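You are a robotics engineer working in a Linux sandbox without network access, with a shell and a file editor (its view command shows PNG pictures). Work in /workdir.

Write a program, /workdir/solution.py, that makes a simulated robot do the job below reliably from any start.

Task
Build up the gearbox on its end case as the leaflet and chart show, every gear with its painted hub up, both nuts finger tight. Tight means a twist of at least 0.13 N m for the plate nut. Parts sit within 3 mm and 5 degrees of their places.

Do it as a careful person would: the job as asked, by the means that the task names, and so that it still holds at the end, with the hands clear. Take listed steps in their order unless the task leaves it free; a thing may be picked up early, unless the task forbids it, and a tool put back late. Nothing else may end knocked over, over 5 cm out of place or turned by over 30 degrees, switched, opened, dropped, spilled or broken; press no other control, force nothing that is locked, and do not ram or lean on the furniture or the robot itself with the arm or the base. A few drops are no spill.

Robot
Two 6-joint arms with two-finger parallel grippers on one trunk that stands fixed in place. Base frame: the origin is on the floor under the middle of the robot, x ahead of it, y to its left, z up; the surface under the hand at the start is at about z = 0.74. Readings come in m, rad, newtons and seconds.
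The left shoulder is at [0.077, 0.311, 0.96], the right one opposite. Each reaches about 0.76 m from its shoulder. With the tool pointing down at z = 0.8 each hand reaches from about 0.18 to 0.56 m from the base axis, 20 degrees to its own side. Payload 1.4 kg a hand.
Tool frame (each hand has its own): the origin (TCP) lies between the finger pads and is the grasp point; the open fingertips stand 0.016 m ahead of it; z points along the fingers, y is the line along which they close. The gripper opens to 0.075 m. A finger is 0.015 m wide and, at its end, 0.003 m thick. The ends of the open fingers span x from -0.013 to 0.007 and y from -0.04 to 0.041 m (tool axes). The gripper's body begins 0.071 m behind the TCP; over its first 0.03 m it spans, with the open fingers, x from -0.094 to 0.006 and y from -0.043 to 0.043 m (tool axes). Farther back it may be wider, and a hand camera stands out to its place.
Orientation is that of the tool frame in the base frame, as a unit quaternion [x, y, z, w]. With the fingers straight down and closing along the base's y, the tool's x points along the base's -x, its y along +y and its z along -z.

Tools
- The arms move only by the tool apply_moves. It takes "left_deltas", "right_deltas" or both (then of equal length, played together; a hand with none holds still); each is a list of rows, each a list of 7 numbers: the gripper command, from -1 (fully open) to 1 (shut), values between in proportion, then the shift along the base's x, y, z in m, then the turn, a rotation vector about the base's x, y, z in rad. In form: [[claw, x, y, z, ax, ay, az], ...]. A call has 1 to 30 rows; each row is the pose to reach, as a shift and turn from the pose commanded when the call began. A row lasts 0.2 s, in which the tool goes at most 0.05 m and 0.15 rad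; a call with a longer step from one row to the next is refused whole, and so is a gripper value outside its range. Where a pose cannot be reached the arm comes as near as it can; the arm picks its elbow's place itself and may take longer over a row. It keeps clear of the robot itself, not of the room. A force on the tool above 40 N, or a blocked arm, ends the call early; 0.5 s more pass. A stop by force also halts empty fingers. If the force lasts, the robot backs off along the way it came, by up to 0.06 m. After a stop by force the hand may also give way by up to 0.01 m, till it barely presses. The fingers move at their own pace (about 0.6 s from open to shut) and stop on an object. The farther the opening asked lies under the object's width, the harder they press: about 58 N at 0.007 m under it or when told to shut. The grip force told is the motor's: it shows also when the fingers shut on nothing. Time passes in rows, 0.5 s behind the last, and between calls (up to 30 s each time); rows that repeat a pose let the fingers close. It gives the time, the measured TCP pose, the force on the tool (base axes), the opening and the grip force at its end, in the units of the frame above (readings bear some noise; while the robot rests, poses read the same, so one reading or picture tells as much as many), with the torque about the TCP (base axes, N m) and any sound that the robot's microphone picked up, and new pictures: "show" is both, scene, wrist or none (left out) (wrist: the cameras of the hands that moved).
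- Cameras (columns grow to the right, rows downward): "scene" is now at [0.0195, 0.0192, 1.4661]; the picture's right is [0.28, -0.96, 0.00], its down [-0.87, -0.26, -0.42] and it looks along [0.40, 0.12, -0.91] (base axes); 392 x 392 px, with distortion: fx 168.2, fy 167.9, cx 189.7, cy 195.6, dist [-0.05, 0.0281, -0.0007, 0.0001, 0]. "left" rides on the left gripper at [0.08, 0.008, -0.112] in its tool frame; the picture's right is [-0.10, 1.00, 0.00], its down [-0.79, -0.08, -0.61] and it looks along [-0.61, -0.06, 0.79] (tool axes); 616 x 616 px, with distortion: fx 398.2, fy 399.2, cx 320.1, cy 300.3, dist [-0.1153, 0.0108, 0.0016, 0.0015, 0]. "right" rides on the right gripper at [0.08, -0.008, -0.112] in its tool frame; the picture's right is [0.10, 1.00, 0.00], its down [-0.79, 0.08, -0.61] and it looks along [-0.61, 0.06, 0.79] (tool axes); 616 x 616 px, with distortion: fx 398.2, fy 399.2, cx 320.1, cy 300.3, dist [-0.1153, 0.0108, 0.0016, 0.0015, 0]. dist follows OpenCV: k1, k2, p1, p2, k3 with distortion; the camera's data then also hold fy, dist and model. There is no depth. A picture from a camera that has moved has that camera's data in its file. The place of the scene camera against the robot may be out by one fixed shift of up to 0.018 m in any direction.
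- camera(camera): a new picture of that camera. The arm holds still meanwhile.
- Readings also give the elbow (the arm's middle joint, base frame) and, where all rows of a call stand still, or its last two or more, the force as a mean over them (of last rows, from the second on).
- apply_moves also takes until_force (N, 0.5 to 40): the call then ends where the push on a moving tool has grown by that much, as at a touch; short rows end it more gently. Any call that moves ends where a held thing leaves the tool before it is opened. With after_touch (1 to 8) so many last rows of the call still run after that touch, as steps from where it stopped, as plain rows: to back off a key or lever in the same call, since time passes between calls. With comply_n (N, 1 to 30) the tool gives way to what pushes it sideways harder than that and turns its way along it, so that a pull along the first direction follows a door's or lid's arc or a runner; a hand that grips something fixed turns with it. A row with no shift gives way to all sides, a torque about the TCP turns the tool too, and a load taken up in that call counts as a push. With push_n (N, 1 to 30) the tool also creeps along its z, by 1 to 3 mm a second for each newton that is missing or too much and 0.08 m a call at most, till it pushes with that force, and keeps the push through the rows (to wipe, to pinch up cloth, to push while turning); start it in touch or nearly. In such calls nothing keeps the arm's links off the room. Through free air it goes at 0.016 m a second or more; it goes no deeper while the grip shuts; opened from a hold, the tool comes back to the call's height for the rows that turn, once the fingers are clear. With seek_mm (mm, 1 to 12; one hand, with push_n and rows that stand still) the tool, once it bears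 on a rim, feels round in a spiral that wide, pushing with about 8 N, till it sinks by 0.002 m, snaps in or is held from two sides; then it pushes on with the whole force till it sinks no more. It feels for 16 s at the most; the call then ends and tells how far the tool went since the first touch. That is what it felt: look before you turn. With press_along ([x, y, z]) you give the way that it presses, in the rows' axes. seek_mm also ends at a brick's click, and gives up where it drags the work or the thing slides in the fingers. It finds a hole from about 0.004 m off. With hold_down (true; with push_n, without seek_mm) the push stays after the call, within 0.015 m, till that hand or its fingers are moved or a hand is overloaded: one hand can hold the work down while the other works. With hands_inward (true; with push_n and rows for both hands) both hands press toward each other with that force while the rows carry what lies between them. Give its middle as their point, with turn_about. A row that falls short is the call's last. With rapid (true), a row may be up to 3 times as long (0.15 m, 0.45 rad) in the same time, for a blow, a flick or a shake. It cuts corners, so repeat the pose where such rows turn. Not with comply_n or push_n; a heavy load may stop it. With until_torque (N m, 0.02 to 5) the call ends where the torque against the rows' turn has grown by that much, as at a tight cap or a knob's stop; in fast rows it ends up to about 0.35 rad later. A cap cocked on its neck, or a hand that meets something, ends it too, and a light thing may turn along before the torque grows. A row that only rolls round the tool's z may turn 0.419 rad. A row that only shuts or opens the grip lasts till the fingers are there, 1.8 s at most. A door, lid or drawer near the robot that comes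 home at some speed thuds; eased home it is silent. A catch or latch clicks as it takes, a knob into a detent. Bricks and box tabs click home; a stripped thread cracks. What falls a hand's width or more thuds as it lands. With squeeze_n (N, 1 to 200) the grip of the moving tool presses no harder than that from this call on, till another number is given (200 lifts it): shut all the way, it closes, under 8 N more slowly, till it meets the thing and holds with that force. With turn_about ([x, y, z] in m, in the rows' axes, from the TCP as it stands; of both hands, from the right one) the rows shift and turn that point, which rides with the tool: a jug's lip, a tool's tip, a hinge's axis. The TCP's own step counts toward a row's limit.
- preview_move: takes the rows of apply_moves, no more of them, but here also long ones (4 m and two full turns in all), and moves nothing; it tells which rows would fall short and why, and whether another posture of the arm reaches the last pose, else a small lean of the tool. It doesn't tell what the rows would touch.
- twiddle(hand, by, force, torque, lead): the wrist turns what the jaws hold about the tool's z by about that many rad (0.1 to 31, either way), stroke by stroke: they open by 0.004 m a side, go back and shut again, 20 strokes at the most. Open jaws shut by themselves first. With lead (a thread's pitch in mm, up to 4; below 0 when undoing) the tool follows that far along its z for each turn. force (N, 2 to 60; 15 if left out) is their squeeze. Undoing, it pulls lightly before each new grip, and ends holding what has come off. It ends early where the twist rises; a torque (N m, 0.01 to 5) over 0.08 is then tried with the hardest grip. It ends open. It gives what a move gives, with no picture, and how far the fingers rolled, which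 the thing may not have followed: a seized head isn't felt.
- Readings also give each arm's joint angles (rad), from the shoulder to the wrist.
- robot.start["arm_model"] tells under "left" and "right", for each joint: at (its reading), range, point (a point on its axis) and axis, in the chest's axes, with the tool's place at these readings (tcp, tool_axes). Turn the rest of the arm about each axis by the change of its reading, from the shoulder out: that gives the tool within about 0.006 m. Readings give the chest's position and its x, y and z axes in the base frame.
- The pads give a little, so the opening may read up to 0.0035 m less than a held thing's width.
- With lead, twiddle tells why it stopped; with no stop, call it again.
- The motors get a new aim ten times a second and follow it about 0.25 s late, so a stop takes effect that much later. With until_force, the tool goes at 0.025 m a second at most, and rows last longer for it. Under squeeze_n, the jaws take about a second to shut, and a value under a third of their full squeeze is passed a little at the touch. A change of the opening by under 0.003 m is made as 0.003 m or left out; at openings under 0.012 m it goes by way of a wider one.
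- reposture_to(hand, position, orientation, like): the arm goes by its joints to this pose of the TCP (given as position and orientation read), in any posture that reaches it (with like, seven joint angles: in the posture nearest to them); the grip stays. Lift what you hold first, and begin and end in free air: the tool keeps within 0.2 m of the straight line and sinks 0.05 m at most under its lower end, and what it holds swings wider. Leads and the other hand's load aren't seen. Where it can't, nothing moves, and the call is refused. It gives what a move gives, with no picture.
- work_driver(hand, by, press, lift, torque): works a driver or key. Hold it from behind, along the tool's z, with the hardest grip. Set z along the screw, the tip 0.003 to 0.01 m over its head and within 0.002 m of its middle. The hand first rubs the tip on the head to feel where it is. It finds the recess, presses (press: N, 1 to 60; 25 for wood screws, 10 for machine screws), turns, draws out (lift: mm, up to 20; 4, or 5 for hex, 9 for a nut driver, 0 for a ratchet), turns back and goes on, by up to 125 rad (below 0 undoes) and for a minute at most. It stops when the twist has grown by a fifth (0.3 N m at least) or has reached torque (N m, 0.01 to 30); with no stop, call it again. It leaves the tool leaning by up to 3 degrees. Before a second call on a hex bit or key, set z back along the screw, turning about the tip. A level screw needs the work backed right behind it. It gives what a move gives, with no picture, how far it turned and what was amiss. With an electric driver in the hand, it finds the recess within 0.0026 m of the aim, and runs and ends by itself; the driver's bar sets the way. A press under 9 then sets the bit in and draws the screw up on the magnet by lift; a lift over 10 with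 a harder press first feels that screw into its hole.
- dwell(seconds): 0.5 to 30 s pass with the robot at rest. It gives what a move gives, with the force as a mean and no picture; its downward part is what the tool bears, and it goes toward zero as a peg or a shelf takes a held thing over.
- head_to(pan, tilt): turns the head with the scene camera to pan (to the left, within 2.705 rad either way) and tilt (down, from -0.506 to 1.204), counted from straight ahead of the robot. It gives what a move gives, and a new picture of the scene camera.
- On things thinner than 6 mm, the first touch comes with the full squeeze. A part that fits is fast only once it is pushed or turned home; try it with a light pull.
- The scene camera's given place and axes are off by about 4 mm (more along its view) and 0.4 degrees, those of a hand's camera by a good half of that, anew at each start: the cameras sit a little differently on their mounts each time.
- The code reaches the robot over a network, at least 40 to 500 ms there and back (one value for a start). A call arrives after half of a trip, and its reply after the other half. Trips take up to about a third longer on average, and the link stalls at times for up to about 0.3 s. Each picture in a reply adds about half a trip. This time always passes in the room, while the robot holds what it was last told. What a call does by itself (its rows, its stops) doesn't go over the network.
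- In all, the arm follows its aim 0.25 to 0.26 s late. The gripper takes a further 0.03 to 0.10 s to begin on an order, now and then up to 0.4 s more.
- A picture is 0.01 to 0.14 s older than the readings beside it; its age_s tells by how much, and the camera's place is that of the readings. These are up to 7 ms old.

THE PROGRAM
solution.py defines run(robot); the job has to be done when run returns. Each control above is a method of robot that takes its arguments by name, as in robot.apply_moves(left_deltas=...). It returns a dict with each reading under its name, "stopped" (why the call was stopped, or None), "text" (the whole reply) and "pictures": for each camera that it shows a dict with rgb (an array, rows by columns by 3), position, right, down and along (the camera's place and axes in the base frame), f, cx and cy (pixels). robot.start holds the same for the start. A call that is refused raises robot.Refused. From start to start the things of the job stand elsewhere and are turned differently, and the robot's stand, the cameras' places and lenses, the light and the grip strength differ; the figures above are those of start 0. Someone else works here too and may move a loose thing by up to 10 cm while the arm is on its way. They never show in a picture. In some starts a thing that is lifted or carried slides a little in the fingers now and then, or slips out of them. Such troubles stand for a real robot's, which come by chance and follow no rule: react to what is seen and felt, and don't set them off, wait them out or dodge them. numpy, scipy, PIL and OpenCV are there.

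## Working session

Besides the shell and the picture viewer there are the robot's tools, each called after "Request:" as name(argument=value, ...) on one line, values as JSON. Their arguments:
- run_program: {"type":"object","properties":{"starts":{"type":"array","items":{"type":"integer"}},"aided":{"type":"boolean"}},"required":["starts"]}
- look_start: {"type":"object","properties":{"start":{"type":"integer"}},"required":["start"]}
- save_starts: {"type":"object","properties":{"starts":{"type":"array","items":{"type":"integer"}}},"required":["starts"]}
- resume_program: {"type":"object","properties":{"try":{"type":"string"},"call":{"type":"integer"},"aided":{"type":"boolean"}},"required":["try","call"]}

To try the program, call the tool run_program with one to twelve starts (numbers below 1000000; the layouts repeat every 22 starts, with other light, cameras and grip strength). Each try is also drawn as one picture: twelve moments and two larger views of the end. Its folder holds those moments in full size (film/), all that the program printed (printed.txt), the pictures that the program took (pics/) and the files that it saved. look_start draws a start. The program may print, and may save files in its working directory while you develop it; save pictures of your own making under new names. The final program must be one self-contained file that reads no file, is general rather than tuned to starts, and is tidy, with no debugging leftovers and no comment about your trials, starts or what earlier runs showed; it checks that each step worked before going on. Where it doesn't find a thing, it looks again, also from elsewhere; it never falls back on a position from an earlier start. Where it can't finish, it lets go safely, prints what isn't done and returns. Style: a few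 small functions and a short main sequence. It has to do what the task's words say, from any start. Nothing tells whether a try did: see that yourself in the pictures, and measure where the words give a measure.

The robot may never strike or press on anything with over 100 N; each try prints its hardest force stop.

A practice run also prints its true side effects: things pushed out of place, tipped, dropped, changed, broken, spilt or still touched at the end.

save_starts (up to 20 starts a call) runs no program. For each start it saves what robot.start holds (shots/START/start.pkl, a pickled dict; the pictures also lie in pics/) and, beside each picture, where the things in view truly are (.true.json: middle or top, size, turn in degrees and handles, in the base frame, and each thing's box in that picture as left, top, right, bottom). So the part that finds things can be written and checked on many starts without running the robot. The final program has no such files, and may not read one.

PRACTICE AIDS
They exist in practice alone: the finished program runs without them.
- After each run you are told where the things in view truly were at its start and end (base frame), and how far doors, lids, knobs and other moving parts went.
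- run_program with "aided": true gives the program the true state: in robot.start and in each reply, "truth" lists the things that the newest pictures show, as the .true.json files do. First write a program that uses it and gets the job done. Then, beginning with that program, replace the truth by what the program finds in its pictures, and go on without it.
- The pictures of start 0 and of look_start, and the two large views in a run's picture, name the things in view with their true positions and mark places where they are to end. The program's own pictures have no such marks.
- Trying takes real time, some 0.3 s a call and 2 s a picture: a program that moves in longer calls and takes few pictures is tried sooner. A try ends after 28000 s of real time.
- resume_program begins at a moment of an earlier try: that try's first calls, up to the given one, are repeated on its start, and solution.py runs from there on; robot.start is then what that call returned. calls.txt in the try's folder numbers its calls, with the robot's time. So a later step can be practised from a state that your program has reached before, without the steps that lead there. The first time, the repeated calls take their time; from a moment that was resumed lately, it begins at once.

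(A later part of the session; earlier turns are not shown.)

View /workdir/pics/m.png

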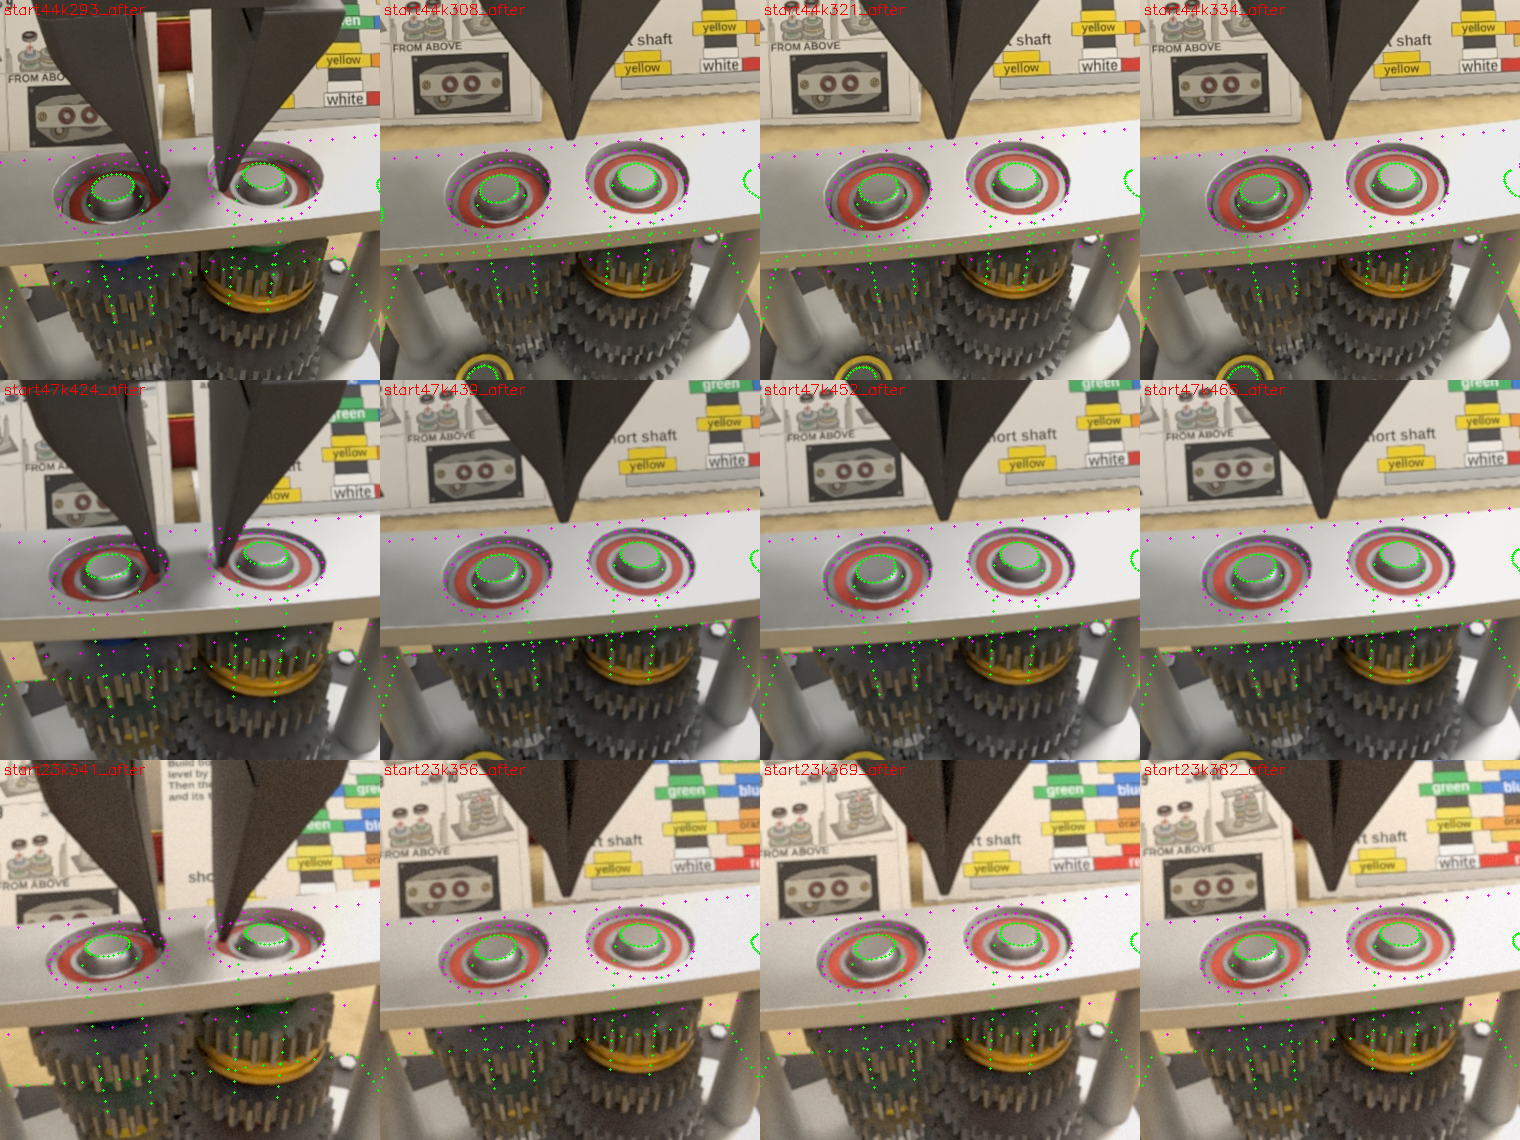

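```bash
cd /workdir && wc -l src/*.py && cat src/i_build.py
```

```text
  147 src/a_base.py
   66 src/b_model.py
  263 src/c_view.py
  360 src/d_find.py
  157 src/e_arm.py
  151 src/f_plan.py
  164 src/g_bench.py
  226 src/h_work.py
  263 src/i_build.py
 1797 total
# ---------------------------------------------------------------- putting parts in their places

PAD = np.array([2, 0, 11]) * MM
STEPS = np.arange(-6, 6.1, 0.6) * MM
LEAD, SNUG = 0.5 * MM, 0.2


def check_hold(arm):
    """Measures in the newest picture how the part now lies in the fingers: it may have sunk, or swung between the pads."""
    check_grip(arm)
    view, tool = arm.view, arm.view.tool()
    pose = carried(tool, arm.held.pose)
    sinks, swings = spread(np.arange(-8, 10, 0.5) * MM, np.linspace(-0.4, 0.15, 23)).T
    turns = np.outer(swings, tool[1][:, 1])
    slips = np.c_[np.outer(sinks, view.pose[1][:, 1]) + np.cross(turns, pose[0] - placed(tool, PAD)), turns]
    pose, share = arm.held.measure(view, pose, slips, [1.2 * MM] * 3 + [0.02] * 3)
    note('   held %.2f' % share, difference(carried(inverted(tool), pose), arm.held.pose) * 1e3)
    if share > 0.45:
        arm.held.pose = carried(inverted(tool), pose)
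    view.hide(arm.held.balls(tool)[:, :3])


def check_case(view, bench):
    """The case's pose as this picture has it."""
    shifts = spread(STEPS, STEPS, STEPS[2::4], [0], [0], [0]) @ block_diag(view.pose[1], np.eye(3)).T
    covered, capped = bench.seat(RIGHT), bench.seat(MIDDLE) > MIDDLE.foot
    case, share = measure(view, lambda eye: case_outline(eye, covered, capped), bench.case, shifts, [1.5 * MM] * 3 + [0.002] * 3)
    note('   case %.2f' % share, difference(case, bench.case) * 1e3)
    return case if share > 0.3 else bench.case


@dataclass
class Course:
    """How a part in some hold is brought down a post."""
    grip: Grip
    case: tuple
    post: Post

    def at(self, height, turned=0.0):
        """The tool's pose with the part at that height."""
        return holding(self.grip.inner, placed(self.case, [self.post.x, self.post.y, height]), self.grip.yaw + turned)

    def path(self, height, sink, turned=0.0, stir=0.0, count=29):
        """Poses that sink from a height and turn clockwise; stirring feels for the fit."""
        steps = np.linspace(0, 1, count)
        offs = stir * np.sin(np.pi * steps) * np.array([np.cos(6 * np.pi * steps), np.sin(6 * np.pi * steps), 0 * steps])
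        return [(position + off, R) for step, off in zip(steps, offs.T)
                for position, R in [self.at(height - sink * step, -turned * step)]]


def hover(arm, bench, post):
    """Holds the part upright over a post and measures both."""
    kind = arm.held.kind
    site = replace(post_site(bench, kind, post), room=1 * MM)
    for _ in range(4):
        grip = best_grip(arm, kind, arm.held.pose, site)
        if grip.cost == np.inf:
            break
        yaw = grip.yaw + site.swing
        over = holding(grip.inner, bench.at(post, post.top + HOVER), yaw)
        if arm.adrift or length(difference(over, arm.tool()) * [1, 1, 0.3, 0.1, 0.1, 0.1]) > 0.02:
            travel(arm, bench, over, look=False)
        arm.settle(over, look=True)
        keep('over', arm.view, arm.held, bench.case, bench.seat(LEFT))
        check_hold(arm)
        if length(difference(arm.held.pose, grip.inner)[3:]) < 0.08:
            return Course(grip._replace(inner=arm.held.pose, yaw=yaw), check_case(arm.view, bench), post)
    raise Trouble(f"the {kind.name} cannot be brought to its place in this hold")


def enter(arm, bench, post):
    """Lowers the held part till it has gone on a post; where it catches at the mouth, it is stirred gently."""
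    for _ in range(4):
        course = hover(arm, bench, post)
        top = course.at(post.top)
        if arm.poise(top, 9 * MM, 1.2 * MM):
            arm.lower(top[0][2] - 7 * MM, 1.5)
            note('   at', difference(arm.tool(), top) * 1e3)
            if arm.tool()[0][2] > top[0][2] - 8 * MM:
                arm.follow(course.path(post.top - 4 * MM, 6 * MM, stir=3 * MM), push=1)
            off = difference(arm.tool(), top)
            note('   on', off * 1e3, arm.reply[arm.hand + '_force'])
            check_grip(arm)
            if off[2] < -7 * MM and length(off[:2]) < 6 * MM:
                return course
        arm.glide(course.at(post.top + HOVER), 8 * MM)
    raise Trouble(f"the {arm.held.kind.name} did not go on")


def sticking(view, case, kind, post, seat):
    """How far over its seat a part on a post is seen to stick, and the share of its outline that shows there."""
    part = Part(kind, carried(case, ([post.x, post.y, seat], np.eye(3))))
    keep('after', view, [part], case)
    view.hide(placed(case, np.vstack([arc(post.x, post.y, z, post.radius)[:, :3] for z in (seat + kind.height, post.top + 0.01)])))
    lifts = spread([0], [0], np.arange(-10, 60, 0.5) * MM, np.linspace(-0.08, 0.08, 17) if kind is PLATE else [0], [0], [0])
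    pose, share = part.measure(view, part.pose, lifts, [1 * MM] * 3 + [0] * 3)
    note('   seat %.2f' % share, difference(pose, part.pose) * 1e3)
    return (placed(pose, part.hull()) - placed(part.pose, part.hull()))[:, 2].max(), share


def thread(arm, bench, post):
    """Puts the held part on its shaft, takes it as far down as the hand can follow, and lets it slide home."""
    kind, seat, course = arm.held.kind, bench.seat(post), enter(arm, bench, post)
    for push in (0.5, 2.5, 5.5):
        arm.glide(course.at(seat + course.grip.fall), 6 * MM, push=push)
        note('   low', difference(arm.tool(), course.at(seat + course.grip.fall)) * 1e3, arm.reply[arm.hand + '_force'])
        if push > 1:
            arm.glide(arm.tool())
        arm.held = None
        arm.grip(2 * kind.neck + 10 * MM, look=True)
        high, share = sticking(arm.view, course.case, kind, post, seat)
        if high < 4 * MM or share < 0.6:
            bench.add(kind, post)
            return arm.glide(course.at(post.top + HOVER), 18 * MM)
        arm.glide(course.at(seat + max(high, course.grip.fall) + 3 * MM), 6 * MM)
        arm.grip(0)
    raise Stuck(f"the {kind.name} does not go down to its seat")


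def press(arm, pose, push):
    """Comes down on a spot with the shut fingertips, presses, eases off and rises."""
    arm.glide(raised(pose, 28 * MM))
    for share in (0, 0.4, 1, 0.4):
        arm.glide(pose, 4 * MM, push=push * share)
        note('   press', difference(arm.tool(), pose) * 1e3, arm.reply[arm.hand + '_force'])
    arm.glide(raised(pose, 28 * MM), 8 * MM)


def cap(arm, bench, post):
    """Lays the held plate over studs and bearings, and presses both its ends home."""
    part, course = arm.held, enter(arm, bench, post)
    arm.glide(course.at(post.foot + 5 * MM), 3 * MM, push=2)
    arm.glide(arm.tool())
    arm.held = None
    arm.grip(2 * PLATE.neck + 6 * MM, look=True)
    if sticking(arm.view, course.case, PLATE, post, post.foot)[1] < 0.3:
        arm.grip(0)
        arm.held = part
        raise Trouble("the plate lies askew")
    arm.glide(course.at(post.top + HOVER), 9 * MM)
    arm.grip(0)
    for push in (4, 8, 12):
        for y in (68 * MM, -68 * MM):
            press(arm, replace(course, post=post._replace(y=y)).at(post.foot + 4 * MM), push)
        arm.glide(course.at(post.top + HOVER), look=True)
        if sticking(arm.view, check_case(arm.view, bench), PLATE, post, post.foot)[0] < 3 * MM:
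            return bench.add(PLATE, post)
    raise Stuck("the plate does not go down to its seat")


def start_nut(arm, bench, post):
    """Turns the held nut onto its stud, till a light pull shows that the thread has taken."""
    for _ in range(6):
        course = hover(arm, bench, post)
        top = course.at(post.top)
        arm.poise(top, 8 * MM, 1 * MM)
        arm.lower(top[0][2] - 2 * MM, 0.5)
        arm.follow(course.path(post.top - 1 * MM, LEAD, STROKE, stir=2.5 * MM), push=1)
        low = arm.tool()[0][2]
        arm.glide(course.at(post.top + 13 * MM, -STROKE), 3 * MM)
        check_grip(arm)
        note('   pull %.1f' % ((arm.tool()[0][2] - low) * 1e3))
        if arm.tool()[0][2] - low < 6.5 * MM:
            arm.glide(course.at(post.top - 1.5 * MM, -STROKE), 3 * MM)
            return course
    raise Trouble("the nut did not take its thread")


def stands_fast(arm, stroke):
    """Turns the nut step by step; True once it is so tight that it prises the softly shut jaws apart."""
    least = arm.opening
    for step in zip(stroke, stroke[1:]):
        arm.follow(step)
        note('    step %.1f' % (arm.opening * 1e3), arm.reply[arm.hand + '_ft_torque'][2], '%.1f' % np.degrees(turn_between(arm.tool()[1], step[1][1])[2]))
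        least = min(least, arm.opening)
        if arm.opening > least + 0.6 * MM:
            return True
    return False


def screw(arm, bench, post):
    """Runs the held nut down its stud, stroke by stroke, till it is tight; the soft grip cannot overtighten it."""
    course, height, wary = start_nut(arm, bench, post), post.top - 1.5 * MM, False
    course.grip, arm.held = course.grip._replace(inner=in_hand(NUT, lean_of(course.grip.inner))), None
    for _ in range(45):
        stroke = course.path(max(height, post.foot), LEAD, STROKE, count=17)
        arm.grip(2 * NUT.neck + 16 * MM)
        if arm.adrift:
            arm.reposture(arm.aim_for(arm.tool()))
        arm.follow(stroke[::-1])
        arm.grip(0, squeeze_n=30)
        note('   stroke %.1f' % (height * 1e3), 'width %.1f' % (arm.opening * 1e3), difference(arm.tool(), stroke[0]) * 1e3)
        if arm.opening < 2 * NUT.neck - 4 * MM:
            arm.grip(2 * NUT.neck + 16 * MM)
            raise Trouble("the nut came off its stud")
        if arm.opening > 2 * NUT.neck + 3 * MM:
            height = max(height, post.foot) + 3 * LEAD
        elif not wary:
            arm.follow(stroke, until_torque=SNUG)
        elif stands_fast(arm, stroke):
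            note('   tight', 'width %.1f' % (arm.opening * 1e3), arm.reply[arm.hand + '_ft_torque'], np.degrees(turn_between(arm.tool()[1], stroke[0][1])))
            arm.grip(2 * NUT.neck + 16 * MM)
            arm.glide(raised(arm.tool(), 30 * MM), 8 * MM)
            if height > post.foot + 4 * MM:
                raise Stuck("the nut jams on its stud")
            return bench.add(NUT, post)
        height -= LEAD
        wary = height < post.foot + 3 * LEAD or "torque" in (arm.reply["stopped"] or "")
    raise Stuck("the nut does not come tight")


def fit(arms, bench, kind, post):
    """Fetches a part and mounts it. After a mishap it is stood down or looked for, and taken in another way."""
    puts, arm, mishaps = put_grips(arms, bench, kind, post), arms[0], 0
    for _ in range(22 if puts else 0):
        try:
            if arm.held:
                stand_down(arm, bench, puts)
            look_again(arms, bench, np.r_[arm.tool()[0][:2], BENCH])
            ways = list(islice(choices(arms, bench, kind, puts), 1 + mishaps // 2 * 2))
            if not ways:
                bench.forget(*[part for part in bench.parts if part.sort() is kind])
                continue
            (take, part, direct), arm = ways[-1], ways[-1][0].arm
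            note('  >', kind.name, arm.hand, direct, 'cost %.1f' % take.cost, np.degrees([lean_of(take.inner), take.yaw]), part.pose[0][:2] * 1e3)
            park(arms, bench, but=arm)
            if pick(bench, part, take) and direct:
                return {PLATE: cap, NUT: screw}.get(kind, thread)(arm, bench, post)
        except Trouble as trouble:
            note(f"Trying again: {trouble}")
            mishaps += 1
    raise Stuck(f"the {kind.name} cannot be brought to its place")


def withdraw(arms, bench):
    """Stands down what is held, lets go and takes the hands clear."""
    for arm, _ in product(arms, range(3)):
        with suppress(Trouble):
            if arm.held:
                stand_down(arm, bench)
            if arm.gap == 0:
                arm.grip(arm.opening + 10 * MM)
            park([arm], bench)


# ---------------------------------------------------------------- the job

ORDER = [(YELLOW, SHORT), (RED, RIGHT), (WHITE, LEFT), (HUB, RIGHT), (SLEEVE, LEFT), (ORANGE, RIGHT), (YELLOW, LEFT),
         (SLEEVE, RIGHT), (SLEEVE, LEFT), (BLUE, RIGHT), (GREEN, LEFT), (HUB, RIGHT), (SLEEVE, LEFT), (GREEN, RIGHT),
         (BLUE, LEFT), (BEARING, RIGHT), (BEARING, LEFT), (PLATE, MIDDLE), (NUT, STUDS[0]), (NUT, STUDS[1])]


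def run(robot):
    arms, bench = [Arm(robot, hand) for hand in LOOKS], None
    try:
        bench = survey(arms)
        for kind, post in ORDER:
            fit(arms, bench, kind, post)
        print("The gearbox is built and both nuts are tight.")
    except Stuck as why:
        print(f"Stopped: {why}. Not fitted:", ", ".join(kind.name for kind, _ in ORDER[len(bench.built) if bench else 0:]))
    if bench:
        withdraw(arms, bench)
```

```bash
cd /workdir && cat src/a_base.py src/e_arm.py
```

```text
"""Builds the gearbox on its end case, level by level, with two soft arms and their hand cameras."""
from collections import Counter, namedtuple
from contextlib import suppress
from dataclasses import dataclass, replace
from itertools import combinations, islice, product

import cv2
import numpy as np
from scipy.linalg import block_diag
from scipy.spatial.distance import cdist
from scipy.spatial.transform import Rotation

MM = 0.001
BENCH = 0.74
UP = np.array([0.0, 0.0, 1.0])


class Trouble(Exception):
    """A step went wrong, and may be tried anew."""


class Stuck(Exception):
    """The job cannot go on."""


# ---------------------------------------------------------------- geometry

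def rot_x(a):
    c, s = np.cos(a), np.sin(a)
    return np.array([[1, 0, 0], [0, c, -s], [0, s, c]])


def rot_y(a):
    c, s = np.cos(a), np.sin(a)
    return np.array([[c, 0, s], [0, 1, 0], [-s, 0, c]])


def rot_z(a):
    c, s = np.cos(a), np.sin(a)
    return np.array([[c, -s, 0], [s, c, 0], [0, 0, 1]])


def turn(vector):
    return cv2.Rodrigues(np.array(vector, float))[0]


def turn_between(R, R0):
    return Rotation.from_matrix(R @ R0.T).as_rotvec()


def shifted(pose, by):
    return pose[0] + by[:3], turn(by[3:]) @ pose[1]


def raised(pose, by):
    return pose[0] + UP * by, pose[1]


def difference(pose, pose0):
    return np.r_[pose[0] - pose0[0], turn_between(pose[1], pose0[1])]


def carried(pose, inner):
    """The pose `inner`, given in the frame of `pose`, in the frame that `pose` is given in."""
    return pose[0] + pose[1] @ inner[0], pose[1] @ inner[1]


def inverted(pose):
    return -pose[1].T @ pose[0], pose[1].T


def placed(pose, points):
    return points @ pose[1].T + pose[0]


def facing(yaw, lean):
    """Tool axes with the jaws level: fingers down, leaning by `lean` toward the heading `yaw`."""
    return rot_z(yaw) @ rot_y(np.pi - lean)


def spread(*axes):
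    """All combinations of the given coordinates, one to a row."""
    return np.stack(np.meshgrid(*axes, indexing="ij"), -1).reshape(-1, len(axes))


def length(vectors):
    return np.linalg.norm(vectors, axis=-1)


def unit(vectors):
    return vectors / (length(vectors)[..., None] + 1e-12)


def jacobian(f, x, step=1e-5):
    y = f(x)
    return y, np.column_stack([(f(x + d) - y) / step for d in np.eye(len(x)) * step])


# ---------------------------------------------------------------- the arm's linkage

Q_MIN = np.array([-2.55, -1.50, 0.42, -1.50, 0.25, -2.02])
Q_MAX = np.array([2.98, 2.02, 3.02, 1.50, 2.90, 2.02])
SHOULDER = np.array([0.06, 0.30, 0.96])
REACH_OUT, UPPER_ARM, FOREARM, WRIST = 0.02, 0.264, np.array([-0.06, 0, 0.245]), 0.074
HAND = np.array([0.044, 0, 0.1663])


def linkage(side, q):
    """Tool pose, and each joint's point and axis, at the joint angles q (side: 1 left, -1 right)."""
    R = rot_z(-side * q[0])
    points, axes = [SHOULDER * [1, side, 1]], [-side * UP]
    points.append(points[0] + R[:, 0] * REACH_OUT)
    for angle, link in zip(q[1:4], (UP * UPPER_ARM, FOREARM, UP * WRIST)):
        axes.append(R[:, 1])
        R = R @ rot_y(angle)
        points.append(points[-1] + R @ link)
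    axes.append(-side * R[:, 0])
    R = R @ rot_x(-side * (q[4] - np.pi / 2)) @ rot_z(-side * q[5])
    return (points[-1] + R @ HAND, R), np.array(points + points[-1:]), np.array(axes + [-side * R[:, 2]])


def forward(side, q):
    return linkage(side, q)[0]


def slack(q):
    """How far the joints are from the nearest end of their ranges."""
    return np.minimum(q - Q_MIN, Q_MAX - q).min()


def inverse(side, pose):
    """Joint angles for a tool pose; beyond the arm's length, those of the stretched arm."""
    w = pose[0] - pose[1] @ HAND - SHOULDER * [1, side, 1]
    swing = np.arctan2(w[1], w[0])
    M = rot_z(-swing) @ pose[1]
    dip, bend = np.arctan2(M[0, 2], M[2, 2]) % (2 * np.pi), np.arcsin(np.clip(-M[1, 2], -1, 1))
    N = (rot_y(dip) @ rot_x(bend)).T @ M
    r, h = np.hypot(w[0], w[1]) - REACH_OUT - WRIST * np.sin(dip), w[2] - WRIST * np.cos(dip)
    fore = np.linalg.norm(FOREARM)
    cosine = np.clip((r * r + h * h - UPPER_ARM ** 2 - fore ** 2) / (2 * UPPER_ARM * fore), -1, 0.99)
    fold = np.arccos(cosine)
    lift = np.arctan2(r, h) - np.arctan2(fore * np.sin(fold), UPPER_ARM + fore * cosine)
    elbow = fold - np.arctan2(FOREARM[0], FOREARM[2])
    return np.array([-side * swing, lift, elbow, dip - lift - elbow, np.pi / 2 - side * bend,
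                     -side * np.arctan2(N[1, 0], N[0, 0])])


# ---------------------------------------------------------------- moving an arm

STIFFNESS = np.array([80, 80, 80, 10, 10, 10.0])
LIFT = np.eye(6)[1]
SETTLING = np.array([0, 2, 4, 0, 1, 0]) * 1e-3
RUN_UP = np.array([12, 20, -20, 20, -20, 20]) * 1e-3


class Arm:
    """One arm: it keeps track of its commanded angles and moves to true poses."""

    def __init__(self, robot, hand):
        self.robot, self.hand, self.side = robot, hand, 1 if hand == "left" else -1
        start, picture = robot.start, robot.start["pictures"][hand]
        tool = np.array(start[hand + "_position"]), Rotation.from_quat(start[hand + "_orientation"]).as_matrix()
        axes = Rotation.from_matrix(np.array([picture[k] for k in ("right", "down", "along")]).T).as_matrix()
        self.model = Model(self.side, carried(inverted(tool), (np.array(picture["position"]), axes)))
        self.gap, self.held, self.view, self.trim = FULL_OPENING, None, None, np.zeros(6)
        self.read(start)
        self.aim, self.adrift = self.q, True

    def read(self, reply):
        self.q, self.opening = np.delete(reply[self.hand + "_joint angles"], 2), reply[self.hand + "_gripper_width"]
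        self.reply = reply

    def load(self):
        return self.held.kind.mass if self.held else 0.0

    def state(self):
        return self.q, np.clip((self.q - self.aim) / 0.008, -1, 1), self.load()

    def tool(self):
        return self.model.tool(*self.state())

    def droop(self, q, load):
        """How far the joints come to rest from their command."""
        return SETTLING + (self.model.torques(q, load) - self.model.torques(q, 0)) / STIFFNESS

    def friction(self, q):
        """How far each joint's command must lead for it to move."""
        weight = abs(self.model.torques(q, self.load()))
        return np.array([6.5, 12 + 1.2 * weight[1], 12 + 1.1 * weight[2], 16.5, 10, 10]) * 1e-3

    def aim_for(self, pose, push=0.0):
        """The command that brings the tool to a true pose, or as near as the joints allow, to push down there."""
        load = self.load() - push / 9.8
        q = self.model.readings_for(pose, load)
        return np.clip(q - self.droop(q, load), Q_MIN + 0.025, Q_MAX - 0.025)

    def play(self, aims, look=False, **options):
        """Commands these angles, a row each or more where a step is long; False if the robot stopped or fell short."""
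        aims = self.through(aims)
        for first in range(0, len(aims), 30):
            batch, origin = aims[first:first + 30], forward(self.side, self.aim)
            rows = [[1 - 2 * self.gap / FULL_OPENING, *difference(forward(self.side, q), origin)] for q in batch]
            show = "wrist" if look and first + 30 >= len(aims) else "none"
            try:
                reply = self.robot.apply_moves(**{self.hand + "_deltas": np.array(rows).tolist()}, show=show, **options)
            except self.robot.Refused as why:
                self.adrift = True
                raise Trouble(f"a move was refused: {why}")
            self.read(reply)
            done = not reply["stopped"] and "out of reach" not in reply["text"]
            self.aim = batch[-1] if done else self.q
            self.adrift |= not done
            if not done:
                break
        if look:
            shown = reply if show == "wrist" else self.robot.camera(camera=self.hand)
            self.view = View(shown["pictures"][self.hand], self.model, *self.state(), self.opening)
        return done

    def reposture(self, q):
        """Goes to these angles by a move that sets the command outright, if the robot finds a way."""
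        position, R = forward(self.side, q)
        with suppress(self.robot.Refused):
            self.read(self.robot.reposture_to(hand=self.hand, position=position.tolist(), like=np.insert(q, 2, 0).tolist(),
                                              orientation=Rotation.from_matrix(R).as_quat().tolist()))
            self.aim, self.adrift = q, False

    def between(self, a, b):
        """Even steps by the joints, each short enough for a row."""
        for count in range(1, 99):
            aims = np.linspace(a, b, count + 1)
            poses = [forward(self.side, q) for q in aims]
            steps = np.array([difference(*pair) for pair in zip(poses[1:], poses)])
            if length(steps[:, :3]).max() < 0.047 and length(steps[:, 3:]).max() < 0.145:
                return list(aims[1:])

    def through(self, aims):
        """Rows from the present command through these."""
        return [q for a, b in zip([self.aim] + aims, aims) for q in self.between(a, b)]

    def line(self, start, pose, stride):
        """Poses on the straight way from one to another."""
        way = difference(pose, start)
        count = int(max(length(way[:3]) / stride, length(way[3:]) / (4 * stride))) + 1
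        return [shifted(start, way * k / count) for k in range(count + 1)]

    def follow(self, poses, push=0.0, **options):
        """Goes along true poses; each joint's command leads by its friction."""
        aims = np.array([self.aim_for(pose, push) for pose in poses])
        steps = np.diff(aims, axis=0)
        ways = np.clip(8 * steps / (abs(steps).max() + 1e-6), -1, 1)
        aims = [q + self.friction(q) * way for q, way in zip(aims[1:], ways)]
        return self.play(aims + aims[-1:], **options)

    def glide(self, pose, stride=15 * MM, **options):
        return self.follow(self.line(self.tool(), pose, stride), **options)

    def sweep(self):
        """The tool's shift per radian of the shoulder's lifting joint."""
        tool, points, axes = linkage(self.side, self.q)
        return np.cross(axes[1], tool[0] - points[1])

    def settle(self, pose, above=0.0, **options):
        """Comes to rest over a pose. Each joint runs up from the same side as always, and learns what it falls short."""
        lift = LIFT * above / self.sweep()[2]
        aim = self.aim_for(pose) + lift
        lead = self.friction(aim) * np.sign(RUN_UP) + self.trim
        back = aim - RUN_UP - lead
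        run = [aim + lead - RUN_UP * share for share in (1, 0.75, 0.5, 0.25, 0, 0)]
        self.play([(self.aim + back) / 2, back, back] + run, **options)
        short = self.model.readings_for(pose) + lift - self.model.readings_for(self.tool())
        self.trim = np.clip(self.trim + 0.3 * np.clip(short, -0.012, 0.012), -0.012, 0.012)

    def poise(self, pose, above, within):
        """Comes to rest so that the shoulder alone can lower the tool onto a pose; False if it keeps missing."""
        for _ in range(5):
            self.settle(pose, above)
            off = self.tool()[0] - pose[0]
            miss = off - self.sweep() * off[2] / self.sweep()[2]
            note('   poise', np.r_[miss[:2], off[2]] * 1e3, self.trim * 1e3)
            if length(miss) < within:
                break
        return length(miss) < 3 * MM

    def lower(self, height, push, **options):
        """Lowers the tool by the shoulder alone, while friction holds the other joints, and pushes there."""
        lever = -self.sweep()[2]
        lead = (self.tool()[0][2] - height) / lever + push * lever / STIFFNESS[1]
        return self.play([self.aim + LIFT * lead * share for share in (0.2, 0.4, 0.6, 0.8, 1, 1)], **options)

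    def land(self, pose, push):
        """Brings the open jaws down round a part: by the shoulder alone, unless that would sweep a finger across it."""
        self.glide(raised(pose, 17 * MM), 10 * MM)
        if abs(self.sweep() @ pose[1][:, 1]) < 0.3 * abs(self.sweep()[2]):
            self.poise(pose, 12 * MM, 2 * MM)
            self.lower(pose[0][2], push)
        else:
            self.glide(pose, 3 * MM, push=push)

    def grip(self, gap, **options):
        self.gap = min(gap, FULL_OPENING)
        self.play([self.aim] * 3, **options)
```

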